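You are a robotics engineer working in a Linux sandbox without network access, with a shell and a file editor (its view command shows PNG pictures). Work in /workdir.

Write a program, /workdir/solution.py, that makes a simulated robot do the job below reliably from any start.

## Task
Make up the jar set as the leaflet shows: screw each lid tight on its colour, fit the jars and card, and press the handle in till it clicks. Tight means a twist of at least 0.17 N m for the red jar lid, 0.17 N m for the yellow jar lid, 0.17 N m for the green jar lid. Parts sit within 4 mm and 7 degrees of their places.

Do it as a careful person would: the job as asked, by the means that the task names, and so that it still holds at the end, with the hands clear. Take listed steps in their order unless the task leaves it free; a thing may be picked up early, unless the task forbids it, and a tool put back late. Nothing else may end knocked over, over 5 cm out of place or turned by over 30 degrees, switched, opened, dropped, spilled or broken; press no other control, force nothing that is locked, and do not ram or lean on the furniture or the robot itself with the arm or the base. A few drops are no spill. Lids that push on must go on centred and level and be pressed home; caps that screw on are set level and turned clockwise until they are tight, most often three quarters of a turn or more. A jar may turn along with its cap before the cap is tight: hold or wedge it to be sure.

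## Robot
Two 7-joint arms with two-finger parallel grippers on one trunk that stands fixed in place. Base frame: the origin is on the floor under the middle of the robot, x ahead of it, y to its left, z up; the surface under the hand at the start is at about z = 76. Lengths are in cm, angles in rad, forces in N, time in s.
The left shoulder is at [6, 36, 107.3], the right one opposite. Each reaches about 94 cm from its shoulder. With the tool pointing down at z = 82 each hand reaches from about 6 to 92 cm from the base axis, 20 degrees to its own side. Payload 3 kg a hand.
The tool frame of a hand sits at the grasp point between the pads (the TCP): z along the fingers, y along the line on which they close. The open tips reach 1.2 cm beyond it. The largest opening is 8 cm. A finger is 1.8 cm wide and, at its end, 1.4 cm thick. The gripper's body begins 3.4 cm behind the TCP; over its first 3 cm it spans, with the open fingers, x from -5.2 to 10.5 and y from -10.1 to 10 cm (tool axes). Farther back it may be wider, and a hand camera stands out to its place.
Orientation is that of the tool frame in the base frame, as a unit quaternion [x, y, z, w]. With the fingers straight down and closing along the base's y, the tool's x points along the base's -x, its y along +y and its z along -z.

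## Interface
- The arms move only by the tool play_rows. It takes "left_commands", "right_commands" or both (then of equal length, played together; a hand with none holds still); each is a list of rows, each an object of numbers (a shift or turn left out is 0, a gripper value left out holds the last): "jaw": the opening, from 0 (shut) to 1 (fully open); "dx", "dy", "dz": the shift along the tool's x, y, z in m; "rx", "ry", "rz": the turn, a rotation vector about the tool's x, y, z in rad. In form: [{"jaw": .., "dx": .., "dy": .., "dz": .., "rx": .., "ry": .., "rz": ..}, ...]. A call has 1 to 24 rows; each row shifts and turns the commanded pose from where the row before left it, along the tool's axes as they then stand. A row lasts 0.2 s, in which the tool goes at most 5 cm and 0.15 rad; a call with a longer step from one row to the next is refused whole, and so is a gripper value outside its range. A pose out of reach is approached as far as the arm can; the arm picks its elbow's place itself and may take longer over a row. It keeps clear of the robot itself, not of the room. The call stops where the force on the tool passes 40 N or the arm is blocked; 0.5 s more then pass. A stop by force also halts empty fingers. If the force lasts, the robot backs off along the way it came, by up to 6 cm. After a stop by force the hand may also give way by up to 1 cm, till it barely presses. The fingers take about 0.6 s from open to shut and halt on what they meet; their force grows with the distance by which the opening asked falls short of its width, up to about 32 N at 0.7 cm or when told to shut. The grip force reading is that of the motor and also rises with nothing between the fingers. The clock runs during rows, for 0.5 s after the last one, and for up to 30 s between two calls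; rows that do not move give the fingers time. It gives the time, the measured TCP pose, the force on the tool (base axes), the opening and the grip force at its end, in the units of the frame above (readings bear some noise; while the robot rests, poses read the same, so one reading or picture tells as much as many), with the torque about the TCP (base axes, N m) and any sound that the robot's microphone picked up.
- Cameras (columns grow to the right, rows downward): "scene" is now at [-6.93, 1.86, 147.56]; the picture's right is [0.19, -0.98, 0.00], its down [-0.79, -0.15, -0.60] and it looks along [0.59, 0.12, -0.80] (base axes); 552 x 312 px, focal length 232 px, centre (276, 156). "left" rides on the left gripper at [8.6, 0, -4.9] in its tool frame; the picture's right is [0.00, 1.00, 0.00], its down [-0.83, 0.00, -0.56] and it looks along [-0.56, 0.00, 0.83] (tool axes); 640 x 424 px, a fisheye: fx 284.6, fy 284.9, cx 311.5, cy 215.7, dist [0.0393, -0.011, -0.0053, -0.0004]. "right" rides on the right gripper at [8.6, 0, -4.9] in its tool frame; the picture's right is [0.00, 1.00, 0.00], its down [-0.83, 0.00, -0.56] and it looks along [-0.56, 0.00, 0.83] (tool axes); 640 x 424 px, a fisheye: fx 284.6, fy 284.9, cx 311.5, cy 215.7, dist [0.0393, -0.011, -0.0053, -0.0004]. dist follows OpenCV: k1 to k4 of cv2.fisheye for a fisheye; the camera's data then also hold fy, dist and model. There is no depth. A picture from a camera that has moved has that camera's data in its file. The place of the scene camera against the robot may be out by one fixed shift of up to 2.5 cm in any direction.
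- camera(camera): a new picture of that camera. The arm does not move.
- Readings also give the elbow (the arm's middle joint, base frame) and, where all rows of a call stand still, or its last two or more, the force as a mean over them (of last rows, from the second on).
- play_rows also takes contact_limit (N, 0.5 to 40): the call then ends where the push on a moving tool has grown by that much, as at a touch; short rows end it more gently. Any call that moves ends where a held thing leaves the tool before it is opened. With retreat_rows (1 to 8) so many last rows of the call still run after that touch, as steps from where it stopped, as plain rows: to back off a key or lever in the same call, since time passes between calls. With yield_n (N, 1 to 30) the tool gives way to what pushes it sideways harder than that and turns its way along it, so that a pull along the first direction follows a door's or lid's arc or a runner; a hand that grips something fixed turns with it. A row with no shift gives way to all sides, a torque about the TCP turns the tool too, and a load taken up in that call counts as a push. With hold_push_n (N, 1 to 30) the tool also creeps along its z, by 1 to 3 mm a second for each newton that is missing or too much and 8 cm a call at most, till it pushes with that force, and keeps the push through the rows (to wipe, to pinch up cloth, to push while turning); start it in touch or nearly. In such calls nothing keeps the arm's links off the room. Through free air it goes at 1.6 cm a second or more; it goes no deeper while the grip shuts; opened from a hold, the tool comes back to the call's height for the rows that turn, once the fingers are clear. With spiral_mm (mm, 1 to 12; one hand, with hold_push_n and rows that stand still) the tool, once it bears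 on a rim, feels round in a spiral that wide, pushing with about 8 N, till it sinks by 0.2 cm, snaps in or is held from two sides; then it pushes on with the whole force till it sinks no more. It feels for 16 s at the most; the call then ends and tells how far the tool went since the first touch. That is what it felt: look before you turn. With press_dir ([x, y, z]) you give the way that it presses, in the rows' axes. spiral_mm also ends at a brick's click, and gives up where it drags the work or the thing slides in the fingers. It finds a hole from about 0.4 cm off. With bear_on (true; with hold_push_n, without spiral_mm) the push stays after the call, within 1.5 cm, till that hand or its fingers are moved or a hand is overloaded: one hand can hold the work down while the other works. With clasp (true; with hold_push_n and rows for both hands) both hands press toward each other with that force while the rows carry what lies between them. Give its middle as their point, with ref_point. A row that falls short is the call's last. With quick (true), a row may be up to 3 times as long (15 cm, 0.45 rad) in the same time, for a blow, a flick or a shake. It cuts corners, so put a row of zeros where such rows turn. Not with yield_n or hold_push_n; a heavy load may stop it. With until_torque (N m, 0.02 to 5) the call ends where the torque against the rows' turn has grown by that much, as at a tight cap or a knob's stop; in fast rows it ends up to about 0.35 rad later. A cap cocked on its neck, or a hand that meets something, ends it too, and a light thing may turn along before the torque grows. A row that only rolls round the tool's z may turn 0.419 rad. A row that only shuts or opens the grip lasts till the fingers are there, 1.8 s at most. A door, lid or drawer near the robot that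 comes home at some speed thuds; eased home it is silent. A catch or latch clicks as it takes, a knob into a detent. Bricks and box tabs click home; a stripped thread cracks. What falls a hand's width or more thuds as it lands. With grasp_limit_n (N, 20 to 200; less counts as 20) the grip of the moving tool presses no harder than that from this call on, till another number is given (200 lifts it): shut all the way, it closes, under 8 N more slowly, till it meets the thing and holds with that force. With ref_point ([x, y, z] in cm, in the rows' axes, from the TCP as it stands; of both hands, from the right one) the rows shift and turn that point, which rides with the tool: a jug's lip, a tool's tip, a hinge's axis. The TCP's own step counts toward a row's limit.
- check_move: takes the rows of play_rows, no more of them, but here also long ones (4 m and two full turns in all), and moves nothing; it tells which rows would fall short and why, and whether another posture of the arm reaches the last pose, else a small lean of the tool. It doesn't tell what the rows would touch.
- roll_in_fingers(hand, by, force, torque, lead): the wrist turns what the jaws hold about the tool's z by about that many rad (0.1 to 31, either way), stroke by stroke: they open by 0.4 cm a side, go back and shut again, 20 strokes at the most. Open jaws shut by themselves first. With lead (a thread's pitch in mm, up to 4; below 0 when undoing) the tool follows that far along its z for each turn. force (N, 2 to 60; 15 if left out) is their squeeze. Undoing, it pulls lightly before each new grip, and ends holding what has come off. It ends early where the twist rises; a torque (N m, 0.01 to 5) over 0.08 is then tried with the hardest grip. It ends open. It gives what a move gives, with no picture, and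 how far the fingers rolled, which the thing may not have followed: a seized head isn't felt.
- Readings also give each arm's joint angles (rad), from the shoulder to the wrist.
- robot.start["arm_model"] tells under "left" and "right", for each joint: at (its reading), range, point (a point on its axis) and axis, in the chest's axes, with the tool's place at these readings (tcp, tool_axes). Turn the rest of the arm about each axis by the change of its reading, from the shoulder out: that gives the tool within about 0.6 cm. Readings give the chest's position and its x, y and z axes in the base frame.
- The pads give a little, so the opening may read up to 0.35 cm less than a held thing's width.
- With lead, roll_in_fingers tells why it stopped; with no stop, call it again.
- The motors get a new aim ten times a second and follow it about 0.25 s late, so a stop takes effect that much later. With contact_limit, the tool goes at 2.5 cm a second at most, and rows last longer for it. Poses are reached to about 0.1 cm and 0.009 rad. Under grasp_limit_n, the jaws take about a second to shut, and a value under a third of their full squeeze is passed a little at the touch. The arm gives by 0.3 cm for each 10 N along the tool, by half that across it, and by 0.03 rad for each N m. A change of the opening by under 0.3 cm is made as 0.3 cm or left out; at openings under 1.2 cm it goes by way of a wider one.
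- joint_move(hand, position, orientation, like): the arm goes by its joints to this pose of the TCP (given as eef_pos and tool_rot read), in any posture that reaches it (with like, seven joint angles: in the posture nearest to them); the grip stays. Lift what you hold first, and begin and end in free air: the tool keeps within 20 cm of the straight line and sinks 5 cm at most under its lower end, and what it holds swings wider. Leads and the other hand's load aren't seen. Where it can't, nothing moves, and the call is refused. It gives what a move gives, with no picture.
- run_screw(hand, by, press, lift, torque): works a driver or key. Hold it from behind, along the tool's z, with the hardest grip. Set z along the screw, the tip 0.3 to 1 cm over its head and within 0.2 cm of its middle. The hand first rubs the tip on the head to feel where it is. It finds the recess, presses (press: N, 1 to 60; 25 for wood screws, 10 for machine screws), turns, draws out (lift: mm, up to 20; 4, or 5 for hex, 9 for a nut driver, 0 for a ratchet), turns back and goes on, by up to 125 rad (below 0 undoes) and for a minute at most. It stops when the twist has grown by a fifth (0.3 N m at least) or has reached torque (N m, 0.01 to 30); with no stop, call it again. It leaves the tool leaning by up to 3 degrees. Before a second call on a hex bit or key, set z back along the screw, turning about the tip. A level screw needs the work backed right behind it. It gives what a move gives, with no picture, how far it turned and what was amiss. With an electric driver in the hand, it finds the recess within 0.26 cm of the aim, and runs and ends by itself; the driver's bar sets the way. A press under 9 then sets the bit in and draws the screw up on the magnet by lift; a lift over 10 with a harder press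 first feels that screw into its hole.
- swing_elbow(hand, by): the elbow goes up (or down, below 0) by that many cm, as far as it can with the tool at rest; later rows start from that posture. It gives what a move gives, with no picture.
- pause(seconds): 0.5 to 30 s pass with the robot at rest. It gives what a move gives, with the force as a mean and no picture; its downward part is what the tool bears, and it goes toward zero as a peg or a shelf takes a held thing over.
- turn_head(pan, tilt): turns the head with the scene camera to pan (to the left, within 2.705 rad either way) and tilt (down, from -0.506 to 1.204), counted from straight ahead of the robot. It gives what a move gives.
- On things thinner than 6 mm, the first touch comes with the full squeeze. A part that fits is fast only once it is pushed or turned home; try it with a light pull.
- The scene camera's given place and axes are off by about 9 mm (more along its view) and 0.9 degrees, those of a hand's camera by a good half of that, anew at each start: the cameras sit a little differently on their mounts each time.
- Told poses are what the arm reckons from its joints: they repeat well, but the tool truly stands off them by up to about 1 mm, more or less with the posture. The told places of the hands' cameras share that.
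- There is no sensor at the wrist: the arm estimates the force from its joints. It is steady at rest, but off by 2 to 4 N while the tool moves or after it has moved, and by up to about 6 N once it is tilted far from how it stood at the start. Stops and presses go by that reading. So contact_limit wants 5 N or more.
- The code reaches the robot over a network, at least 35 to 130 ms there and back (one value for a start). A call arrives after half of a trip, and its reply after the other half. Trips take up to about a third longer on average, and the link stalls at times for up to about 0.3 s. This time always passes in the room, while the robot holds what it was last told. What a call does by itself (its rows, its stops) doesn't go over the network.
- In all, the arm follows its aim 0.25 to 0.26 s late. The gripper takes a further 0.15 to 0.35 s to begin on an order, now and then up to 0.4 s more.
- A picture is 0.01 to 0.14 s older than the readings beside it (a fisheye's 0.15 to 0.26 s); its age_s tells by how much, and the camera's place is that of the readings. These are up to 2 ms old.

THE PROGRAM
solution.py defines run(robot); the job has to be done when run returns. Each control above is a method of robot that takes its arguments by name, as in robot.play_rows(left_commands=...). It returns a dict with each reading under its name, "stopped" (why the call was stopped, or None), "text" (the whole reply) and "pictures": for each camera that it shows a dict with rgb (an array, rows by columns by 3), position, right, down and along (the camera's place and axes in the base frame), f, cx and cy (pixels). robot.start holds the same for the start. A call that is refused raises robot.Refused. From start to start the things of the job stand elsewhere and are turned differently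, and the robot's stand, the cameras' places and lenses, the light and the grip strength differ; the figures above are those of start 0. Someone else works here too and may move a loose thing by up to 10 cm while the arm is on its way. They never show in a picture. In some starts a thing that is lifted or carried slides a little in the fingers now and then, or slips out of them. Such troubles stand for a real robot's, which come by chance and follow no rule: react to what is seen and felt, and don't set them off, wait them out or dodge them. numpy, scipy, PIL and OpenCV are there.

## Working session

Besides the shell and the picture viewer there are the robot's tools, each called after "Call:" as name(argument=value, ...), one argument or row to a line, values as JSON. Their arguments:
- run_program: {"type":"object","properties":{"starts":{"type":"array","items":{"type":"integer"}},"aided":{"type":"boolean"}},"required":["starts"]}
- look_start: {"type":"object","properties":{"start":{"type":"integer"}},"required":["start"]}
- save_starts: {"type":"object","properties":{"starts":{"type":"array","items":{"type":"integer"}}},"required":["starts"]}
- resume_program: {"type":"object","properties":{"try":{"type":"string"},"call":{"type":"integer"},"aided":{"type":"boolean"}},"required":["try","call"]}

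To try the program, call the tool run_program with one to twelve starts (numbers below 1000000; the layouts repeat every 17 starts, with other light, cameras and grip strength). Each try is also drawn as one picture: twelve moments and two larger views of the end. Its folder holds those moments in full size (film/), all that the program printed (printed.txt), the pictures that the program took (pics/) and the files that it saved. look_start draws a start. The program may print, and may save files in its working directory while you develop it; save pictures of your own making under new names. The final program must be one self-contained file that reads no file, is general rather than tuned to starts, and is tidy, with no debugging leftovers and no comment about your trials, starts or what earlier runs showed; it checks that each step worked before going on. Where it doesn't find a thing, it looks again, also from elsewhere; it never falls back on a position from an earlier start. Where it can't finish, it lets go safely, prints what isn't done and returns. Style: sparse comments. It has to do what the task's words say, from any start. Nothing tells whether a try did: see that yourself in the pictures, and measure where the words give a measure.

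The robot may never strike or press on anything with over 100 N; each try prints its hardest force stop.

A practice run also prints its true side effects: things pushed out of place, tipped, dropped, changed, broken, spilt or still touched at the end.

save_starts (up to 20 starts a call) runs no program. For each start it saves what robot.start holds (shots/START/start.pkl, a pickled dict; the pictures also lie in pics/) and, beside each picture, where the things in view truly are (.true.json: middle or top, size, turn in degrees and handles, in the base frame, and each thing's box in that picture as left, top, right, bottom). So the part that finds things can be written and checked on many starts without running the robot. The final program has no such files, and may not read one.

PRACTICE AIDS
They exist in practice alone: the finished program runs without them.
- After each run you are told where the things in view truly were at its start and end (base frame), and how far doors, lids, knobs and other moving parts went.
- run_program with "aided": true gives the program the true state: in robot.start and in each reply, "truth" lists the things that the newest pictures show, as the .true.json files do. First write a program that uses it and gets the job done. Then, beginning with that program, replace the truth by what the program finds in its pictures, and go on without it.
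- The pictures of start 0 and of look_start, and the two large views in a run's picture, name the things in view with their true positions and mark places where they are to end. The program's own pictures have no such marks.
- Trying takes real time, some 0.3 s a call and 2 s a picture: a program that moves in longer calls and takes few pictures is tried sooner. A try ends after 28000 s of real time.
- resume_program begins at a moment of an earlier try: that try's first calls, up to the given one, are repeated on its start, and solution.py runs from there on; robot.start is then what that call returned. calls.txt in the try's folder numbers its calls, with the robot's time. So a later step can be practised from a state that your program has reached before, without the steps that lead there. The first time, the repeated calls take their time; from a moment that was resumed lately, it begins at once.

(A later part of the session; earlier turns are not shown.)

```bash
cd /workdir && cat src/g_job.py
```

```text
# ---------------------------------------------------------------- the job

LID_PUSH, TWIST_NOISE, FIRM_EXCESS = 12, 0.18, 0.9
CARD_HOPS = ((0, 0), (0.27, 0), (-0.27, 0), (0, 0.15), (0, -0.15), (0.55, 0), (-0.55, 0))
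OVERHANG, RUB_LAG = 2.8, np.array([0.18, 0.18, 0.05])
TRIES = 12


class Job(Cell):
    """The steps of the leaflet."""

    # ------------------------------------------------------------ the carrier

    def courses(self, name, carrier):
        """The poses that a part goes through at the carrier, for each way round that it may go in."""
        part = PARTS[name]
        if name == 'card':
            steps = [shift(z=0.7) @ spin('x', 10) @ shift(z=z) for z in (1.5, -0.7, 8)]
            return carrier @ part.seat @ np.array([steps])
        if name.endswith('lid'):
            steps = [shift(z=2.2) @ spin('z', 45), *(spin('z', angle) for angle in (45, 22, 0, -22, -45))]
            return carrier @ part.seat @ attitudes(360, 180)[:, None] @ np.array(steps)
        return carrier @ part.seat @ part.turns[:, None] @ np.array([shift(z=3.2), np.eye(4)])

    def spared(self, name):
        """Lids and card go in closer to the set than its rough outline allows."""
        return ['carrier'] if name == 'card' or name.endswith('lid') else []

    def suits(self, name, carrier, most):
        """Whether the carrier would stand firm there, with the part in reach of its seat."""
        if tilt_of(carrier) > 3 or not self.on_board(carrier, grid((-PITCH, PITCH), (0,), (0,)), 2):
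            return False
        before = self.where['carrier']
        self.note('carrier', carrier)
        ways = self.ways(name, self.courses(name, carrier), self.spared(name))
        self.note('carrier', before)
        return bool(ways) and ways[0][0] < most

    def slides(self):
        """The free ways along which the carrier can be slid to a place on the board, shortest first."""
        now, others = self.where['carrier'], self.obstacles('carrier')
        level = flat(*now[:2, 3], BOARD_TOP, yaw_of(now))
        steps = grid(np.arange(-18, 19, 3), np.arange(-36, 37, 4), np.radians(np.arange(-150, 151, 25)))
        for step in steps[np.argsort(np.linalg.norm(steps * (1, 1, 12), axis=1))]:
            slide = slid(level, np.zeros(3), *step)
            if self.on_board(slide[-1], grid((-10, 10), (-5, 5), (0,))):
                room = CARRIER.bulk.gap(slide, others)
                if room[-1] > 2 and room.min() > min(room[0], 1) - 0.01:
                    yield slide[::3]

    def bring_carrier(self, name):
        """Slide the carrier to the nearest place that suits the part, if it doesn't stand at one."""
        for most in (4.5, 9):
            if self.suits(name, self.where['carrier'], most):
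                return
            if any(self.suits(name, slide[-1], most - 1.5) and self.drag(slide) for slide in self.slides()):
                return
        if self.ways(name, self.where[name] @ PARTS[name].turns[:, None]):
            self.make_room('carrier', 10)
        else:
            self.make_room(name, 5)
            if name.endswith('lid'):
                self.dislodge(name)
        raise Trouble('there is no way to take it to the carrier')

    def make_room(self, middle, room):
        """Move the nearest loose jar or lid away from a thing, if there is one within that room round it."""
        bulk = PARTS[middle].shape.bulk.at(self.where[middle])
        gaps = {name: PARTS[name].shape.bulk.gap(pose, bulk)[0] for name, pose in self.where.items()
                if name.endswith(('jar', 'lid')) and name not in (middle, *self.riders) and tilt_of(pose) < 35}
        for name in sorted((name for name in gaps if gaps[name] < room), key=gaps.get):
            places = self.free_places(name, avoid=Solid(bulk.frames, bulk.halves + room))
            if self.ways(name, places[:, None]):
                arm, number = self.take(name, places[:, None])
                self.set_down(arm, places[number])
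                raise Trouble(f'the {name} was in the way')

    def drag(self, slide):
        """Move the carrier through the poses, by a wall of its own or by a jar in it."""
        now = self.where['carrier']
        jars = [inside for name, inside in self.riders.items()
                if name.endswith('jar') and not (name == 'yellow jar' and 'card' in self.riders)]
        grips = [Grip(moved(jar, (0, 0, 5)), 5.05, 7.0, heading, cost=abs(jar[0, 3]) / 6)
                 for jar in jars for heading in (0, 180)] or WALL_GRIPS
        paths = np.array([np.array([now, *slide]) @ grip.pose for grip in grips])
        cost, arm, number = self.easiest(paths, grips[0].opening, self.obstacles('carrier'), [g.cost for g in grips])
        if cost > 7:
            return False
        print('   drag %.1f' % grips[number].pose[0, 3], arm.name, slide[-1][:2, 3] - now[:2, 3], round(yaw_of(slide[-1]) - yaw_of(now)))  #D
        self.grasp(arm, 'carrier', grips[number])
        self.move(arm, *(shift(z=0 if jars else 0.6) @ slide @ inv(arm.held)), step=1, turn=0.06)
        if not jars:
            self.lower(arm, slide[-1])
        self.release(arm, 1.6, 7)
        self.note('carrier', slide[-1])
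        self.inspect(arm, arm.pose)
        return True

    def inspect(self, arm, tool, sides=1):
        """Look at the set from beside the tool's pose, where hand and load hide little of it; gives the pictures."""
        carrier = self.where['carrier']
        turn = spin('z', wrap(yaw_of(carrier) - yaw_of(tool @ DOWN), 180))
        lifted = shift(*tool[:2, 3], max(tool[2, 3] + 7, 94)) @ turn @ shift(*-tool[:3, 3]) @ tool
        aside = (13 if arm.load == 'handle' else 9) * carrier[:3, 1]
        poses = np.array([arm.within_reach(shift(*side * aside) @ lifted) for side in (-1, 1)])
        cost = np.minimum(arm.strain(poses), 9) + self.cramp(poses, OPEN, self.obstacles(arm.load))
        cost += apart(poses, arm.pose) / 9 - np.abs((inv(carrier) @ poses)[:, 1, 3])
        views = [self.look_from(arm, pose) for pose in poses[np.argsort(cost)[:sides]]]
        there = self.confirm('carrier', views)
        if there:
            self.refit_riders(views)
        elif there is False or arm.load != 'handle':
            self.search('carrier')
        return views

    # ------------------------------------------------------------ fallen parts

    def stand_up(self, name):
        """Set a fallen thing upright on a free place; one that lies awkwardly is first laid down more handily."""
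        grips, places = PARTS[name].righting, self.free_places(name)
        awkward = not any(way[0] < 9 for way in self.ways(name, places[:, None], grips=grips)[:1])
        if awkward:
            places = self.halfway_places(name)
            if not self.ways(name, places[:, None], grips=grips):
                self.dislodge(name)
        arm, number = self.take(name, places[:, None], grips=grips)
        self.set_down(arm, places[number])
        if awkward:
            raise Trouble('it had fallen over', name)

    def halfway_places(self, name):
        """The free places from which a lying thing could most easily be stood up."""
        part = PARTS[name]
        places = self.free_places(name, part.halfway)
        grips = np.array([grip.pose for grip in part.righting if tilt_of(grip.pose @ DOWN) < 60])
        tools = places[:, None, None] @ part.turns[:, None] @ grips
        cost = np.minimum(*(arm.strain(tools) for arm in self.arms))
        cost += self.cramp(tools, part.righting[0].opening, self.obstacles(name))
        return places[np.argsort(cost.min((1, 2)))[:30]]

    def pulls(self, name):
        """Short slides on the board, those first that lead away from other things and towards the robot."""
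        shape, others = PARTS[name].shape, self.obstacles(name)
        pulls = [slid(self.where[name], shape.middle, *step[:2], 0) for step in ring(4.5, 0, 12)[1:]]
        return sorted((pull for pull in pulls if self.on_board(pull[-1], shape.middle[None], 1)),
                      key=lambda pull: 0.2 * pull[-1, 0, 3] - min(shape.bulk.gap(pull[-1], others)[0], 3))

    def draw(self, name, slides, point, opening):
        """Draw a thing, with the fingertips on this point of it, along the first of the slides that is free."""
        others = self.obstacles(name)
        for lean, slide in itertools.product((0, 25, -25), slides):
            room = PARTS[name].shape.bulk.gap(slide, others)
            if room.min() > min(room[0], 0.5) - 0.1:
                tips = shift(*point) @ attitudes(360, 30) @ DOWN @ spin('y', lean) @ shift(z=-1.2)
                paths = slide @ inv(self.where[name]) @ tips[:, None]
                cost, arm, number = self.easiest(shift(z=1) @ paths, opening, others)
                if cost < 7:
                    print('   slide', lean, arm.name, '%.1f' % cost, slide[-1][:2, 3] - self.where[name][:2, 3])  #D
                    self.rub(arm, name, paths[number, ::3], opening)
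                    self.where[name] = slide[-1]
                    return
        raise Trouble('there is no room to slide it')

    def dislodge(self, name):
        """Draw a thing out from where the fingers can't get round it."""
        pose, shape = self.where[name], PARTS[name].shape
        middle = moved(pose, (11.05, 0, 11) if name == 'handle' else shape.middle)
        self.draw(name, self.pulls(name), (*middle[:2], moved(pose, shape.edges[:, 0])[:, 2].max()), 0)
        raise Trouble('it was hemmed in', name)

    def raise_card(self):
        """A card is only taken by its faces: slide its foot over the board's front edge and tip it up there."""
        for _ in range(10):
            card = inv(self.board) @ self.where['card']
            level = abs(card[2, 1]) > 0.99 and card[2, 3] < 0.5
            print('   card at %.2f %.1f' % (card[0, 3] + BOARD_HALF[0], np.degrees(math.atan2(card[1, 2], card[0, 2]))), level)  #D
            overhang = -BOARD_HALF[0] - card[0, 3]
            if 2.2 < overhang < 4 and abs(card[1, 2]) < 0.2 and card[0, 2] > 0.8 and not level:
                return self.lever_card(self.board @ shift(-BOARD_HALF[0], card[1, 3] + card[1, 2] * overhang), overhang)
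            self.slide_card(level)
            views = self.search('card')
            self.board = fit(BOARD, self.board, views, reach=0.15, turn=0.2).pose
        raise Trouble('it does not slide to the edge')

    def slide_card(self, level):
        """Slide the card towards the edge, foot first, or else away from whatever is next to it."""
        card, others = self.where['card'], self.obstacles('card')
        middle, turn = moved(card, CARD.middle), -math.atan2(*(inv(self.board) @ card)[1::-1, 2])
        line = CARD_HEIGHT / 2 - OVERHANG - BOARD_HALF[0] + 4 * (abs(turn) > 1.6)
        brinks = moved(self.board, grid([line], np.arange(-27, 33, 1.5), [0]))
        brinks = np.insert(brinks, 0, brinks[0] + self.board[:3, 1] * ((middle - brinks[0]) @ self.board[:3, 1]), 0)
        brinks = brinks[hand(OPEN).gap([flat(*brink, 90) @ shift(z=1) @ DOWN for brink in brinks], others) > 1]
        steps = [np.append(way[:2], np.clip(turn, -1.6, 1.6)) for way in sorted(brinks - middle, key=np.linalg.norm)]
        slides = [slid(card, CARD.middle, *step + np.clip(step, -RUB_LAG, RUB_LAG)) for step in steps if level]
        downhill = card[:3, 1] * np.sign(card[2, 1]) * (1, 1, 0)
        self.draw('card', slides + self.pulls('card'), middle + downhill + (0, 0, 0.1), 2.6 * level)

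    def lever_card(self, edge, overhang):
        """Push the foot of the card in along the cloth, until the card stands against the side of the board."""
        corners = [shift(x - 0.9, 0, z + 0.4) for x, z in ((-overhang - 0.7, 0), (-1.0, 0.04), (-0.2, 0.1))]
        paths = edge @ np.array(corners) @ attitudes(360, 180)[:, None] @ DOWN
        cost, arm, number = self.easiest(shift(z=1) @ paths, 0, self.obstacles('card'))
        if cost > 9:
            raise Trouble('there is no room to lever it up')
        path = self.touch_down(arm, 'card', paths[number], 0)
        self.move(arm, *path, step=0.2)
        print('   lever', (inv(edge) @ arm.pose)[:3, 3], (inv(edge) @ path[-1])[:3, 3], arm.link.reading[arm.name + '_contact_force'])  #D
        self.move(arm, shift(*-0.6 * edge[:3, 0]) @ arm.aim, step=0.06)
        self.move(arm, shift(z=6) @ arm.aim, step=1)
        arm.rest()
        self.where['card'] = edge @ flat(-0.15, 0, -0.9, -90) @ spin('x', -3)

    def nudge_card(self):
        """Push a card that rides on an end wall of its slot to the middle."""
        seat = self.seat('card')
        card = inv(seat) @ self.where['card']
        side = np.sign(card[0, 3])
        touch = shift(*moved(card, (3.9 * side, -0.6, 2.6))) @ spin('x', 10) @ shift(z=1.2)
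        steps = np.array([shift(x * side, 0, z) for x, z in ((0.6, 3.5), (0.6, 0), (-abs(card[0, 3]) - 0.15, 0))])
        paths = seat @ steps @ touch @ attitudes(360, 180)[:, None] @ DOWN
        cost, arm, number = self.easiest(paths, 0, self.obstacles('carrier', 'card'))
        if cost > 12:
            raise Trouble('it sits askew, out of reach')
        above, beside, home = paths[number]
        self.travel(arm, above, 0)
        if not self.move(arm, beside, step=0.5, contact_limit=6):
            self.move(arm, home, beside, step=0.2)
        self.move(arm, above, step=1)
        self.verify(arm, 'card', seat)

    # ------------------------------------------------------------ the steps

    def pick(self, name):
        """Get a part into a hand that can fit it; gives the arm and the number of the part's course."""
        for arm in self.arms:
            if arm.load == name:
                tools = self.courses(name, self.where['carrier']) @ inv(arm.held)
                others = self.obstacles(name, *self.spared(name))
                cost = (arm.strain(tools) + self.cramp(tools, arm.grip.width + 0.8, others)).max(1)
                if cost.min() < 12 and arm.grip in PARTS[name].grips:
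                    return arm, cost.argmin()
                self.stow(arm)
        if tilt_of(self.where[name]) > 35:
            self.raise_card() if name == 'card' else self.stand_up(name)
        self.bring_carrier(name)
        if name == 'handle':
            # Once held, the handle hides the sockets.
            courses = self.courses(name, self.where['carrier'])
            for _, arm, grip, _, number in self.ways(name, courses)[:1]:
                self.inspect(arm, shift(z=-3) @ courses[number, 1] @ grip.pose, 2)
        arm, number = self.take(name, self.courses(name, self.where['carrier']), self.spared(name))
        if name == 'handle':
            self.bring_inboard(arm)
        return arm, number

    def bring_inboard(self, arm):
        """The holder stands by the table's edge: carry the handle in over the board before lifting it high."""
        inward = -self.board[:3, 1] * np.sign((inv(self.board) @ arm.aim)[1, 3])
        way = np.array([shift(*inward * far) @ shift(z=3) @ arm.aim for far in range(0, 15)])
        body = hand(arm.width) + HANDLE.bulk.at(arm.held)
        free = (body.gap(way, self.obstacles('handle', 'holder')) > 1) & (arm.strain(way) < 6)
        self.move(arm, way[0], way[np.cumprod(free[1:]).sum()], step=1.5)

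    def fetch(self, name):
        """Bring a part above its seat; gives the arm and the part's course."""
        arm, number = self.pick(name)
        course = self.courses(name, np.eye(4))[number]
        for attempt in range(3):
            before = self.where['carrier']
            views = self.inspect(arm, before @ course[0] @ inv(arm.held))
            carrier = self.where['carrier']
            self.check_load(arm, views[0])
            self.travel(arm, carrier @ course[0] @ inv(arm.held))
            views.append(arm.look(self.board))
            self.check_load(arm, views[-1])
            if self.confirm('carrier', views[-1:], wide=False) is not False or attempt and apart(before, carrier) < 0.3:
                self.note('carrier', carrier)
                self.confirm('carrier', views, wide=False)
                return arm, self.where['carrier'] @ course
        raise Trouble('the carrier is not where it was seen')

    def verify(self, arm, name, pose):
        """Make sure that a part which was let go at this pose sits in its seat."""
        self.where[name] = pose
        views = self.inspect(arm, shift(z=-5) @ arm.pose)
        if name == 'card':
            fits = self.seat_matches(name, views)
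            found = self.accept(name, views, fits[:1], fits[1:])
        else:
            found = self.confirm(name, views, STANDING)
        if not (found and self.in_seat(name)):
            self.search(name)
        if not self.in_seat(name):
            raise Trouble('it does not sit in its place')

    def fit_jar(self, name):
        if self.in_seat(name):
            return
        arm, course = self.fetch(name)
        if not self.feel_in(arm, course[1], 3.2, 0.5, HOPS[:5]):
            raise Trouble('it does not go into its pocket')
        self.release(arm, 1.6, 5)
        self.verify(arm, name, course[1])

    def screw_lid(self, name):
        jar = name.replace('lid', 'jar')
        if self.in_seat(name, 0.8):
            arm, number = self.take(name, self.courses(name, self.where['carrier']), self.spared(name))
            heading = yaw_of(self.courses(name, self.where['carrier'])[number, 0])
        else:
            arm, course = self.fetch(name)
            heading = yaw_of(course[0])
            if not self.feel_in(arm, flat(*moved(self.where[jar], (0, 0, LID_ON)), heading), 1.2, 0.35):
                raise Trouble('it does not sit down on the neck')
        arm.load, neck, axis = None, self.where[jar][2, 3], (arm.pose @ arm.held)[:2, 3]
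        for total in range(0, 1080, 90):
            self.where[name] = flat(*axis, neck + max(LID_ON - THREAD * total / 360, LID_TIGHT), heading)
            if total or abs(wrap(yaw_of(arm.pose @ arm.held) - heading)) > 10:
                arm.jaws(6)
                arm.rest()
                self.move(arm, self.where[name] @ arm.grip.pose)
                self.shut(arm, name, arm.grip.width)
            if self.stroke(arm, name, shift(*axis)):
                self.release(arm, 1.1, 6)
                return self.verify(arm, name, flat(*axis, neck + LID_TIGHT))
        raise Trouble('it does not get tight', name)

    def stroke(self, arm, name, axis):
        """Turn a gripped lid by up to a quarter; tells whether it is tight.

        A push holds the carrier still, so that the twist can rise well clear of the reading's noise.
        What it exceeds the usual reading by, beyond that noise, is summed over the last steps.
        """
        start, angle, press, rise, excess = arm.aim, 0, 0.4, 0.0, 0.0

        def tool(angle, press):
            return axis @ flat(0, 0, -press - THREAD * angle / 360, -angle) @ inv(axis) @ start
        self.move(arm, tool(0, press), step=0.2)
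        while excess < FIRM_EXCESS and angle < (105 if excess else 88):
            angle += 2.5 if excess else 7 if rise > 0.1 else 11
            press = np.clip(press + (LID_PUSH - arm.push) / 50, 0.15, 0.9)
            if self.move(arm, tool(angle, press), turn=0.09):
                raise Trouble('the hand met something', name)
            rise = arm.torque - np.median(arm.twists[-45:])
            excess = max(excess + rise - TWIST_NOISE, 0)
            arm.twists.append(arm.torque)
            screwlog(self, arm, name, angle)  #D
        if excess < FIRM_EXCESS:
            self.move(arm, tool(angle, 0), step=0.25)
            return False
        # Without the push, the jar turns back with its lid to the middle of its play.
        self.move(arm, tool(angle - 1, 0), tool(angle - 4.5, 0), step=0.25, turn=0.02)
        return True

    def feel_rim(self, arm, rim):
        """The camera has the card edge-on, so how low it hangs in the fingers is felt on the rim of its slot."""
        self.move(arm, rim @ shift(z=1) @ inv(arm.held), step=1)
        arm.rest()
        sag = self.lower(arm, rim, 0.4)
        print('   sag %.2f' % sag)  #D
        arm.held = arm.held @ shift(z=-max(sag, -0.05))
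        self.move(arm, rim @ shift(z=0.8) @ inv(arm.held), step=1)

    def fit_card(self, name):
        if self.in_seat(name):
            return
        if self.in_seat(name, 1.4, 1.6, 25):
            return self.nudge_card()
        arm, course = self.fetch(name)
        self.feel_rim(arm, course[1] @ shift(0, -0.35, SLOT_DEPTH))
        if not self.feel_in(arm, course[1], 2.2, 0.72, CARD_HOPS):
            self.stow(arm)
            raise Trouble('it does not go into its slot')
        self.release(arm, 0.6, 7)
        self.verify(arm, name, self.seat(name))

    def fit_handle(self, name):
        if self.in_seat(name, 1.0):
            arm, _ = self.take(name, self.where[name][None, None])
        else:
            self.link.heard = ''
            arm, course = self.fetch(name)
            if not self.feel_in(arm, course[1], 3.2, 0.9):
                raise Trouble('it does not go into its sockets')
        seat = shift(z=self.seat(name)[2, 3] - self.where[name][2, 3]) @ self.where[name]
        for force in (15, 25, 36):
            if 'snap' not in self.link.heard:
                self.lower(arm, seat, 2.0, force)
                print('   pressed', force, '%.2f' % (inv(seat) @ arm.pose @ arm.held)[2, 3], self.link.heard)  #D
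        self.release(arm, 2, 4)
        if 'snap' not in self.link.heard:
            top = seat @ shift(z=HANDLE_HEIGHT + 1.2) @ flat(0, 0, 0, yaw_of(inv(seat) @ arm.aim @ DOWN)) @ DOWN
            self.move(arm, shift(z=1.5) @ top, opening=0)
            self.move(arm, shift(z=-2.2) @ top, step=0.3, contact_limit=40)
            self.release(arm, 2, 3)
        self.verify(arm, name, seat)
        if 'snap' not in self.link.heard:
            raise Trouble('it has not clicked')

    def persist(self, step, name):
        """Try a step until it works, unless its part stays out of sight."""
        unseen = 0
        for attempt in range(TRIES):
            try:
                for needed in ('carrier', name):
                    if needed not in self.where:
                        self.search(needed)
                step(name)
                self.riders[name] = inv(self.where['carrier']) @ self.where[name]
                return True
            except Trouble as trouble:
                print(f'{name}: {trouble}')
                self.recover(name, attempt, trouble.lost)
            unseen += 'carrier' not in self.where or name not in self.where
            if unseen > 3:
                break
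        return False

    def recover(self, name, attempt, lost):
        try:
            for arm in self.arms:
                if arm.load == 'carrier':
                    arm.load, lost = None, 'carrier'
                if not arm.load and arm.pose[2, 3] < 93:
                    arm.rest()
                    self.release(arm, max(1, 3 - arm.width), 5)
                if arm.wound:
                    self.park(arm)
                if arm.load and attempt % 3 == 2:
                    self.stow(arm)
            if lost:
                self.search(lost)
        except Trouble as trouble:
            print(f'{name}: {trouble}')

    def work(self):
        steps = [(self.fit_jar, f'{colour} jar') for colour in COLOURS]
        steps += [(self.screw_lid, f'{colour} lid') for colour in COLOURS]
        steps += [(self.fit_card, 'card'), (self.fit_handle, 'handle')]
        while steps and self.persist(*steps[0]):
            steps.pop(0)
        for arm in self.arms:
            try:
                if arm.load:
                    self.stow(arm)
                self.park(arm)
            except Trouble as trouble:
                print(f'The {arm.name} hand is not clear: {trouble}')
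        print('Not done: ' + ', '.join(name for _, name in steps) if steps else 'The set is made up.')


def run(robot):
    Job(robot).work()
```

```bash
cd /workdir && cat src/c_vision.py
```

```text
# ---------------------------------------------------------------- vision

HUES = {'red': (-28, 7), 'dark wood': (8, 24), 'wood': (12, 34), 'yellow': (39, 80), 'green': (105, 172),
        'blue': (185, 235)}
PLANAR, STANDING = (1, 1, 0, 0, 0, 1), (1, 1, 0.3, 0, 0, 1)
LEANING, FREE = (1, 1, 0.5, 1, 1, 0.5), (1, 1, 1, 1, 1, 1)
RANDOM = np.random.default_rng(0)


def ramp(value, low, high):
    return np.clip((value - low) / (high - low), 0, 1)


def sample(image, uv):
    table = uv.reshape(-1, 2).astype(np.float32)
    padded = np.zeros((-(-len(table) // 1024) * 1024, 2), np.float32)
    padded[:len(table)] = table
    values = cv2.remap(image, padded.reshape(-1, 1024, 2), None, cv2.INTER_LINEAR, borderMode=cv2.BORDER_REPLICATE)
    return values.reshape(len(padded), -1)[:len(table)].reshape(uv.shape[:-1] + image.shape[2:])


def camera_pose(picture):
    pose = shift(*picture['position'])
    pose[:3, :3] = Rotation.from_matrix(np.stack([picture[k] for k in ('right', 'down', 'along')], 1)).as_matrix()
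    return pose


class View:
    """A picture, the place of its camera and the parts of the hand that stand in its way."""

    def __init__(self, picture, told, seat=np.eye(4), tool=None, width=0.0):
        self.rgb = cv2.GaussianBlur(picture['rgb'].astype(np.float32), (0, 0), 0.7)
        self.told, self.tool, self.width = told, tool, width
        self.focal = np.array([picture['f'], picture.get('fy', picture['f'])])
        self.centre = np.array([picture['cx'], picture['cy']])
        self.dist = picture.get('dist')
        self.reseat(seat)

    def reseat(self, seat):
        """Set how far the camera truly sits from its told place."""
        self.pose, self.maps = self.told @ seat, {}
        self.clear = self.clear_pixels(Solid() if self.tool is None else (PALM + fingers(self.width)).at(self.tool))

    @property
    def eye(self):
        return self.pose[:3, 3]

    def radius(self, angle):
        if self.dist is None:
            return np.tan(np.minimum(angle, 1.5))
        return angle * (1 + np.minimum(angle, 1.3) ** 2 * np.polyval(self.dist[::-1], np.minimum(angle, 1.3) ** 2))

    def project(self, points, pose=None):
        local = moved(inv(self.pose if pose is None else pose), points)
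        off = np.hypot(local[..., 0], local[..., 1]) + 1e-9
        scale = self.radius(np.arctan2(off, local[..., 2])) / off
        return local[..., :2] * scale[..., None] * self.focal + self.centre

    def clear_pixels(self, blinds):
        height, width = self.rgb.shape[:2]
        pixels = np.stack(np.meshgrid(np.arange(2, width, 4), np.arange(2, height, 4)), -1)
        flat_uv = (pixels - self.centre) / self.focal
        off = np.linalg.norm(flat_uv, axis=-1) + 1e-9
        angles = np.linspace(0, 1.3, 200)
        angle = np.interp(off, self.radius(angles), angles)
        rays = np.dstack([flat_uv * (np.sin(angle) / off)[..., None], np.cos(angle)])
        blind = blinds.hides(self.eye, moved(self.pose, 30 * rays.reshape(-1, 3)), 0.08).reshape(off.shape)
        if self.dist is not None:
            blind |= off * self.focal[0] > 0.475 * width
        clear = cv2.resize(np.float32(~blind), (width, height), interpolation=cv2.INTER_NEAREST)
        clear[:3] = clear[-3:] = clear[:, :3] = clear[:, -3:] = 0
        return clear

    def riding(self, other):
        """This picture as if taken from the other's place, with nothing masked: for what rides on the hand."""
        view = copy.copy(self)
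        view.pose, view.clear, view.maps = other.pose, np.ones_like(self.clear), {}
        return view

    def balance(self, board):
        """Take the board for white."""
        uv = self.project(moved(board, grid(np.linspace(-13, 13, 27), np.linspace(-35, 35, 50), (0,))))
        pixels = sample(self.rgb, uv)[sample(self.clear, uv) > 0.99]
        if len(pixels) < 40:
            pixels = self.rgb[self.clear > 0][::50]
        pixels = pixels[(pixels.min(1) > 0.6 * pixels.max(1)) & (pixels.max(1) >= np.percentile(pixels.max(1), 25))]
        self.rgb *= 150 / (np.median(pixels, 0) if len(pixels) else self.rgb.mean((0, 1)))
        return self

    def colour(self, name):
        if name not in self.maps:
            hue, saturation, value = cv2.split(cv2.cvtColor(self.rgb / 150, cv2.COLOR_RGB2HSV))
            if name == 'pale':
                found = ramp(self.rgb.min(-1), 45, 110)
            else:
                low, high = HUES[name]
                found = ramp(-np.abs(wrap(hue - (low + high) / 2)), (low - high) / 2 - 3, (low - high) / 2 + 2)
                found *= ramp(saturation, 0.12, 0.26) * ramp(value, 0.08, 0.2)
            self.maps[name] = found.astype(np.float32) * self.clear
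        return self.maps[name]


def likeness(shape, poses, views, others=None):
    """How well the colours in the views agree with the shape at each of the poses."""
    total = np.zeros(len(poses))
    sided = {}
    for points, colour, weight, facing in shape.probes:
        hits, seen = np.zeros(len(poses)), np.zeros(len(poses))
        placed = moved(poses, points)
        for view in views:
            uv = view.project(placed)
            count = 1.0
            if facing is not None:
                way = view.eye - placed.mean(1)
                count = ramp(np.sum(turned(poses, facing[None])[:, 0] * way, 1) / np.linalg.norm(way, axis=1), 0.2, 0.6)
            shown = 1.0 if others is None else ~others.hides(view.eye, placed.reshape(-1, 3)).reshape(uv.shape[:2])
            hits += count * (shown * sample(view.colour(colour), uv)).mean(1)
            seen += count * (shown * sample(view.clear, uv)).mean(1)
        if facing is None:
            total += weight * hits / (seen + 0.05)
        else:
            sided[weight] = sided.get(weight, 0) + np.array([hits, seen])
    return total + sum(weight * hits / (seen + 0.1) for weight, (hits, seen) in sided.items())


def about(pose, middle, steps):
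    """The pose, shifted and turned about the given point of it by each of the steps."""
    pivot = shift(*moved(pose, middle))
    return pivot @ motion(steps) @ inv(pivot) @ pose


def slid(pose, middle, x, y, turn):
    """Poses along a level slide that also turns the thing about the given point of it."""
    return about(pose, middle, np.linspace(0, 1, 13)[:, None] * (x, y, 0, 0, 0, turn))


def climb(score, spread, count=200, rounds=4):
    """A random search, narrowed round by round; gives the best step and its score."""
    best, spread = np.zeros(len(spread)), np.array(spread, float)
    for _ in range(rounds):
        steps = best + spread * RANDOM.standard_normal((count, len(spread)))
        steps[0] = best
        scores = score(steps)
        order = np.argsort(-scores)[:count // 12]
        best, spread = steps[order[0]], 0.7 * steps[order].std(0) + 0.15 * spread
    return best, scores.max()


class Edges:
    """The contrast across the edges of a shape in one view, within reach cm of where they should lie."""

    STEPS = np.linspace(-1, 1, 41)

    def __init__(self, shape, pose, view, reach, others):
        ends = moved(pose, shape.edges)
        points = ends[:, :1] + np.linspace(0.1, 0.9, 7)[:, None] * (ends[:, 1:] - ends[:, :1])
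        uv = view.project(points)
        way = view.eye - points[:, 3]
        distance = np.linalg.norm(way, axis=1)
        along = uv[:, -1] - uv[:, 0]
        length = np.linalg.norm(along, axis=1)
        facing = np.sum(turned(pose, shape.facing) * way, 1) / distance
        keep = (length > 2) & (sample(view.clear, uv).min(1) > 0.99) & ((facing > 0.25) | ~shape.facing.any(1))
        for solid, grow in ((shape.solid.at(pose), -0.04), (others, 0.1)):
            keep[keep] = ~solid.hides(view.eye, points[keep, ::3].reshape(-1, 3), grow).reshape(-1, 3).any(1)
        self.view, self.index, self.count = view, np.flatnonzero(keep), int(keep.sum())
        self.points, self.uv = points[keep, 3], uv[keep, 3]
        self.normal = along[keep][:, ::-1] * (1, -1) / length[keep, None]
        self.scale = view.focal[0] / distance[keep]
        self.span = np.maximum(reach * self.scale, 2.5)
        self.contrast = np.zeros((self.count, len(self.STEPS)))
        if self.count:
            across = self.normal[:, None, None]
            lines = uv[keep, None] + (self.span[:, None] * self.STEPS)[..., None, None] * across
            slope = (sample(view.rgb, lines + 0.6 * across) - sample(view.rgb, lines - 0.6 * across)).mean(2)
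            paler = np.maximum(slope @ (0.2, 0.3, 0.9), 0)
            self.contrast = np.where(shape.labelled[keep, None], paler, np.linalg.norm(slope, axis=-1))
        self.weight = np.minimum(np.sqrt(length[keep] / 12), 1)

    def offsets(self, uv):
        return np.sum((uv - self.uv) * self.normal, -1)


def agree(edges, slopes, spread, pull=None, search=True):
    """The step that lays most edges on contrast, and how near each edge then comes to it.

    slopes gives each edge's shift in pixels for one spread of each unknown; pull is the way back
    to where the unknowns were expected, in the same units.
    """
    contrast, span, scale, weight = (np.concatenate([getattr(e, k) for e in edges])
                                     for k in ('contrast', 'span', 'scale', 'weight'))
    rows, last = np.arange(len(span)), len(Edges.STEPS) - 1
    pull = np.zeros(slopes.shape[1]) if pull is None else pull
    votes = contrast / (contrast.max(1, keepdims=True) + 6)
    step = np.zeros(slopes.shape[1])
    if search:
        smooth = cv2.GaussianBlur(votes ** 2, (7, 1), 1.2) * weight[:, None]
        smooth[:, [0, last]] = smooth.mean(1, keepdims=True)

        def score(steps):
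            column = np.clip(np.rint((steps @ slopes.T / span + 1) * last / 2), 0, last).astype(int)
            return smooth[rows, column].sum(1) - 0.15 * np.sum((steps - pull) ** 2, 1)
        step, _ = climb(score, spread, 1200, 6)
    before, here, after = contrast[:, :-2], contrast[:, 1:-1], contrast[:, 2:]
    peaks = (here >= before) & (here > after) & (here > 2.5)
    fine = 0.5 * (before - after) / np.minimum(before - 2 * here + after, -1e-6)
    places = (Edges.STEPS[1:-1] + np.clip(fine, -0.5, 0.5) * 2 / last) * span[:, None]
    noise = 0.35 + 0.02 * scale
    for window in (3.0, 2.0, 1.5, 1.5, 1.2, 1.2):
        miss = (places - (slopes @ step)[:, None]) / noise[:, None]
        claim = peaks * votes[:, 1:-1] * np.exp(-0.5 * (miss / window) ** 2)
        pick = claim.argmax(1)
        trust = claim[rows, pick] * weight / noise ** 2
        normal = slopes.T @ (slopes * trust[:, None]) + np.eye(len(step))
        step = np.linalg.solve(normal, slopes.T @ (trust * places[rows, pick]) + pull)
    return step, (claim[rows, pick] > 0.12) & (np.abs(miss[rows, pick]) < 1.5)


class Fit:
    """Where a thing was seen, and the share of its visible edges that bore this out."""

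    def __init__(self, pose, count=0, visible=0):
        self.pose, self.count, self.visible = pose, count, visible
        self.share, self.looks = count / max(visible, 1), 0.0

    def sure(self):
        return self.count >= 8 and self.looks > 0.3 and self.share + 0.4 * self.looks > 0.7

    def merit(self):
        return self.looks * self.share * self.count / (self.count + 20)


def fit(shape, pose, views, free=PLANAR, reach=0.6, turn=6.0, others=Solid(), axes=np.eye(4)):
    """Move the pose, along and about the free ones of the axes, until its edges lie on the pictures'."""
    units = np.diag(np.multiply(free, [reach] * 3 + [math.radians(turn)] * 3))[np.nonzero(free)]
    units = turned(axes, units.reshape(-1, 3)).reshape(-1, 6)
    gone = np.zeros(len(units))
    for narrow in (1.0, 0.4, 0.2):
        edges = [Edges(shape, pose, view, 1.6 * reach * narrow + 0.1, others) for view in views]
        if sum(e.count for e in edges) < 6:
            return Fit(pose)
        nudges = about(pose, shape.middle, 0.01 * units) @ inv(pose)
        slopes = np.concatenate([100 * e.offsets(e.view.project(moved(nudges, e.points))).T for e in edges])
        step, good = agree(edges, slopes, np.full(len(units), 0.6 * narrow), -gone, narrow > 0.3)
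        pose = about(pose, shape.middle, step @ units)
        gone += step
    return Fit(pose, int(good.sum()), len(good))


def ground(board, points):
    """The height of what a small thing rests on at these places."""
    beyond = (np.abs(moved(inv(board), points)[..., :2]) - BOARD_HALF).max(-1)
    return BOARD_TOP - 0.9 * ramp(beyond, 0, 4)


def settle(shape, pose, views, others):
    """Fit a thing that stands somewhere: level on the board or the cloth if it nearly is, else as it leans."""
    seen = fit(shape, pose, views, FREE, 0.6, 8, others)
    up = seen.pose[2, :3]
    axis = np.eye(3)[np.abs(up).argmax()] * np.sign(up[np.abs(up).argmax()])
    lean = np.cross(seen.pose[:3, :3] @ axis, (0, 0, 1))
    if np.linalg.norm(lean) > 0.1:
        return seen
    level = about(seen.pose, shape.middle, np.append(np.zeros(3), lean))
    foot = moved(level, shape.middle)[2] - np.abs(axis) @ shape.bulk.halves[0]
    floor = min((TABLE, BOARD_TOP), key=lambda z: abs(z - foot))
    if abs(floor - foot) > 0.45:
        return seen
    standing, resting = (fit(shape, shift(z=floor - foot) @ level, views, free, 0.25, 3, others)
                         for free in (STANDING, PLANAR))
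    return resting if standing.count >= 0.85 * seen.count else seen


def showing(colour, points, views):
    """The share of the views in which each point has the colour."""
    uvs = [view.project(points) for view in views]
    votes = sum(sample(view.colour(colour), uv) for view, uv in zip(views, uvs))
    return votes / (sum(sample(view.clear, uv) for view, uv in zip(views, uvs)) + 0.3)


def resting_poses(shape, views, spots, attitudes):
    """The shape in each of the attitudes, at the spots that show its colour."""
    points, colour = shape.probes[0][:2]
    votes = showing(colour, spots + (0, 0, np.median(moved(attitudes[0], points)[:, 2])), views)
    spots = spots[np.argsort(-votes)[:min(np.sum(votes > 0.25), 15000 // len(attitudes), 450)]]
    return (motion(np.hstack([spots, np.zeros_like(spots)]))[:, None] @ attitudes).reshape(-1, 4, 4)


def handle_poses(views, spots, others):
    """A fallen handle may lie any way: guess from triples of wooden points, two for its bar and one for a post."""
    points = (spots[:, None] + grid((0, 0.5), (0, 0.5), np.arange(0.8, 14, 0.7))).reshape(-1, 3)
    points = points[showing('dark wood', points, views) > 0.65]
    points = points[~Solid(others.frames, others.halves + 0.6).holds(points)]
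    if not len(points):
        return np.zeros((0, 4, 4))
    a, b, c = RANDOM.choice(points, (3, 60000))
    length = np.linalg.norm(b - a, axis=1, keepdims=True)
    along = (b - a) / np.maximum(length, 1)
    ahead = np.sum((c - a) * along, 1, keepdims=True)
    up = a + ahead * along - c
    drop = np.linalg.norm(up, axis=1, keepdims=True)
    up /= np.maximum(drop, 1)
    poses = np.tile(np.eye(4), (len(a), 1, 1))
    poses[:, :3] = np.stack([along, np.cross(up, along), up, a + (ahead - 11.05) * along - 12.1 * up], -1)
    return poses[((length > 7) & (length < ahead + 1) & (ahead < 23) & (drop > 4) & (drop < 12.5))[:, 0]][:15000]


def find(shape, views, poses, others):
    """The best match for the shape near one of the poses, or None."""
    if not len(poses):
        return None
    scores, best = likeness(shape, poses, views), None
    for _ in range(4):
        pose = poses[scores.argmax()]
        if scores.max() < 0.2 or best and scores.max() < 0.6 * best.looks:
            break
        turn = np.abs(rotvec(inv(pose) @ poses)).max(1)
        scores[(apart(poses, pose) < 3) & (turn < 0.5)] = 0
        step, _ = climb(lambda steps: likeness(shape, about(pose, shape.middle, steps), views)
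                        - 0.3 * np.sum(steps[:, 3:5] ** 2, 1), (0.5, 0.5, 0.15, 0.06, 0.06, 0.08))
        seen = settle(shape, about(pose, shape.middle, step), views, others)
        seen.looks = likeness(shape, seen.pose[None], views)[0]
        if seen.sure() and (not best or seen.merit() > best.merit()):
            best = seen
    return best


def wrong_way_up(jar, views):
    """A jar's outline fits it either way up, but its labels have their large word just above the middle."""
    total = 0.0
    for view, side in itertools.product(views, jar @ attitudes(360, 90)):
        lines = moved(side, grid(np.linspace(-0.9, 0.9, 15), (-2.6,), (LABEL_MIDDLE - 0.22, LABEL_MIDDLE + 0.22)))
        way, uv = view.eye - lines.mean(0), view.project(lines)
        if -side[:3, 1] @ way > 0.3 * np.linalg.norm(way) and sample(view.clear, uv).min() > 0.99:
            gap, word = sample(view.rgb, uv).reshape(-1, 2, 3).mean((0, 2))
            total += (word - gap) / (word + gap) * np.linalg.norm(uv[1] - uv[0])
    return total > 0


def hollowness(lid, view):
    """A lid that is upside down shows a bright rim round a shaded wall, where an upright one is evenly lit."""
    uv = view.project(moved(lid, np.array([ring(radius, LID_HEIGHT, 36) for radius in np.linspace(1.8, 2.4, 7)])))
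    light = sample(view.rgb, uv).max(-1)[:, sample(view.clear, uv).min(0) > 0.99]
    rises = 1 - np.minimum.accumulate(light) / (light + 1)
    return np.median(rises.max(0)) if light.size else 0.0


def attitudes(period, step, pose=np.eye(4)):
    return np.array([spin('z', yaw) @ pose for yaw in np.arange(0, period, step)])


def rough_board(views):
    """The board is the patch that lacks the blue of the cloth round it."""
    inside = grid(np.linspace(-13, 13, 6), np.linspace(-35, 35, 12), (0,))
    outside = np.vstack([grid(np.linspace(-13, 13, 9), (-39, 39), (-0.9,)),
                         grid((-16.5,), np.linspace(-35, 35, 18), (-0.9,)),
                         grid((15.7,), np.linspace(-35, 35, 8), (-0.9,))])
    blues = [cv2.GaussianBlur((v.rgb[..., 2] - v.rgb[..., 0]) / (v.rgb.sum(-1) + 30), (0, 0), 1.5) for v in views]

    def score(poses):
        total = 0
        for points, sign in ((outside, 1), (inside, -1)):
            uvs = [view.project(moved(poses, points)) for view in views]
            seen = [sample(view.clear, uv) for view, uv in zip(views, uvs)]
            blue = sum(s * np.clip(sample(b, uv), -0.1, 0.2) for s, b, uv in zip(seen, blues, uvs))
            total += sign * (blue / (sum(seen) + 0.1)).mean(1)
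        return total
    places = grid(np.arange(35, 95, 1.5), np.arange(-35, 50, 1.5), (BOARD_TOP,))
    poses = motion(np.hstack([places, np.zeros_like(places)]))
    pose = poses[score(poses).argmax()]
    step, _ = climb(lambda steps: score(about(pose, np.zeros(3), steps)), (1, 1, 0, 0, 0, 0.04))
    return about(pose, np.zeros(3), step)


def seat_by_pads(views):
    """A first guess at the camera's seat on its mount, from where the finger pads appear."""
    first = views[0]
    shape, riding = pads(first.width), [view.riding(first) for view in views]
    held = inv(first.pose) @ first.tool
    step, _ = climb(lambda steps: likeness(shape, first.pose @ motion(steps) @ held, riding),
                    (0.5, 0.5, 1.2, 0, 0, 0), 1500, 5)
    seen = fit(shape, first.pose @ motion(step) @ held, riding, (1, 1, 1, 0, 0, 0), 0.25)
    seat = inv(first.told) @ first.tool @ inv(seen.pose) @ first.pose
    for view in views:
        view.reseat(seat)


def calibrate(groups, things):
    """Refine the seat of each group's camera on the finger pads and on things, which are (shape, pose) pairs.

    Each view may be a little off on its own, as the arm's reckoning is.
    """
    seat_units = np.array([0.35, 0.35, 0.7, 0.007, 0.007, 0.007])
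    sway_units = np.array([0.07] * 3 + [0.0012] * 3)
    place_units = np.array([1.0, 1.0, 0.03, 0.001, 0.001, 0.03])
    views = [(g, view) for g, group in enumerate(groups) for view in group]
    guess = np.zeros((len(groups) + len(views) + len(things), 6))
    seats, sways, places = np.split(guess, [len(groups), len(groups) + len(views)])
    for g, view in views:
        seat = inv(view.told) @ view.pose
        seats[g] = np.append(seat[:3, 3], rotvec(seat)) / seat_units
    for reach in (0.9, 0.5, 0.3, 0.2):
        placed = [(shape, about(pose, shape.middle, place * place_units))
                  for (shape, pose), place in zip(things, places)]
        edges, slopes = [], []
        for v, (g, view) in enumerate(views):
            view.pose = view.told @ motion(seats[g] * seat_units)
            seen = [Edges(pads(view.width), view.tool, view.riding(view), 0.15, Solid())]
            seen[0].weight *= 4
            view.pose = view.pose @ motion(sways[v] * sway_units)
            for shape, pose in placed:
                others = sum((s.bulk.at(p) for s, p in placed if s not in (shape, BOARD)), Solid())
                seen.append(Edges(shape, pose, view, reach, others))
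            for t, e in enumerate(seen, -1):
                slope = np.zeros((e.count,) + guess.shape)
                nudged = e.view.pose @ motion(0.01 * np.diag(seat_units))
                slope[:, g] = 100 * e.offsets(view.project(e.points, nudged)).T
                if t >= 0:
                    shape, pose = placed[t]
                    nudges = about(pose, shape.middle, 0.01 * np.diag(place_units)) @ inv(pose)
                    slope[:, len(groups) + v] = slope[:, g] * sway_units / seat_units
                    slope[:, t - len(things)] = 100 * e.offsets(view.project(moved(nudges, e.points))).T
                slopes.append(slope.reshape(e.count, guess.size))
            edges += seen
        guess += agree(edges, np.concatenate(slopes), None, -guess.ravel(), False)[0].reshape(-1, 6)
    for g, view in views:
        view.reseat(motion(seats[g] * seat_units))
    return motion(seats * seat_units)
```

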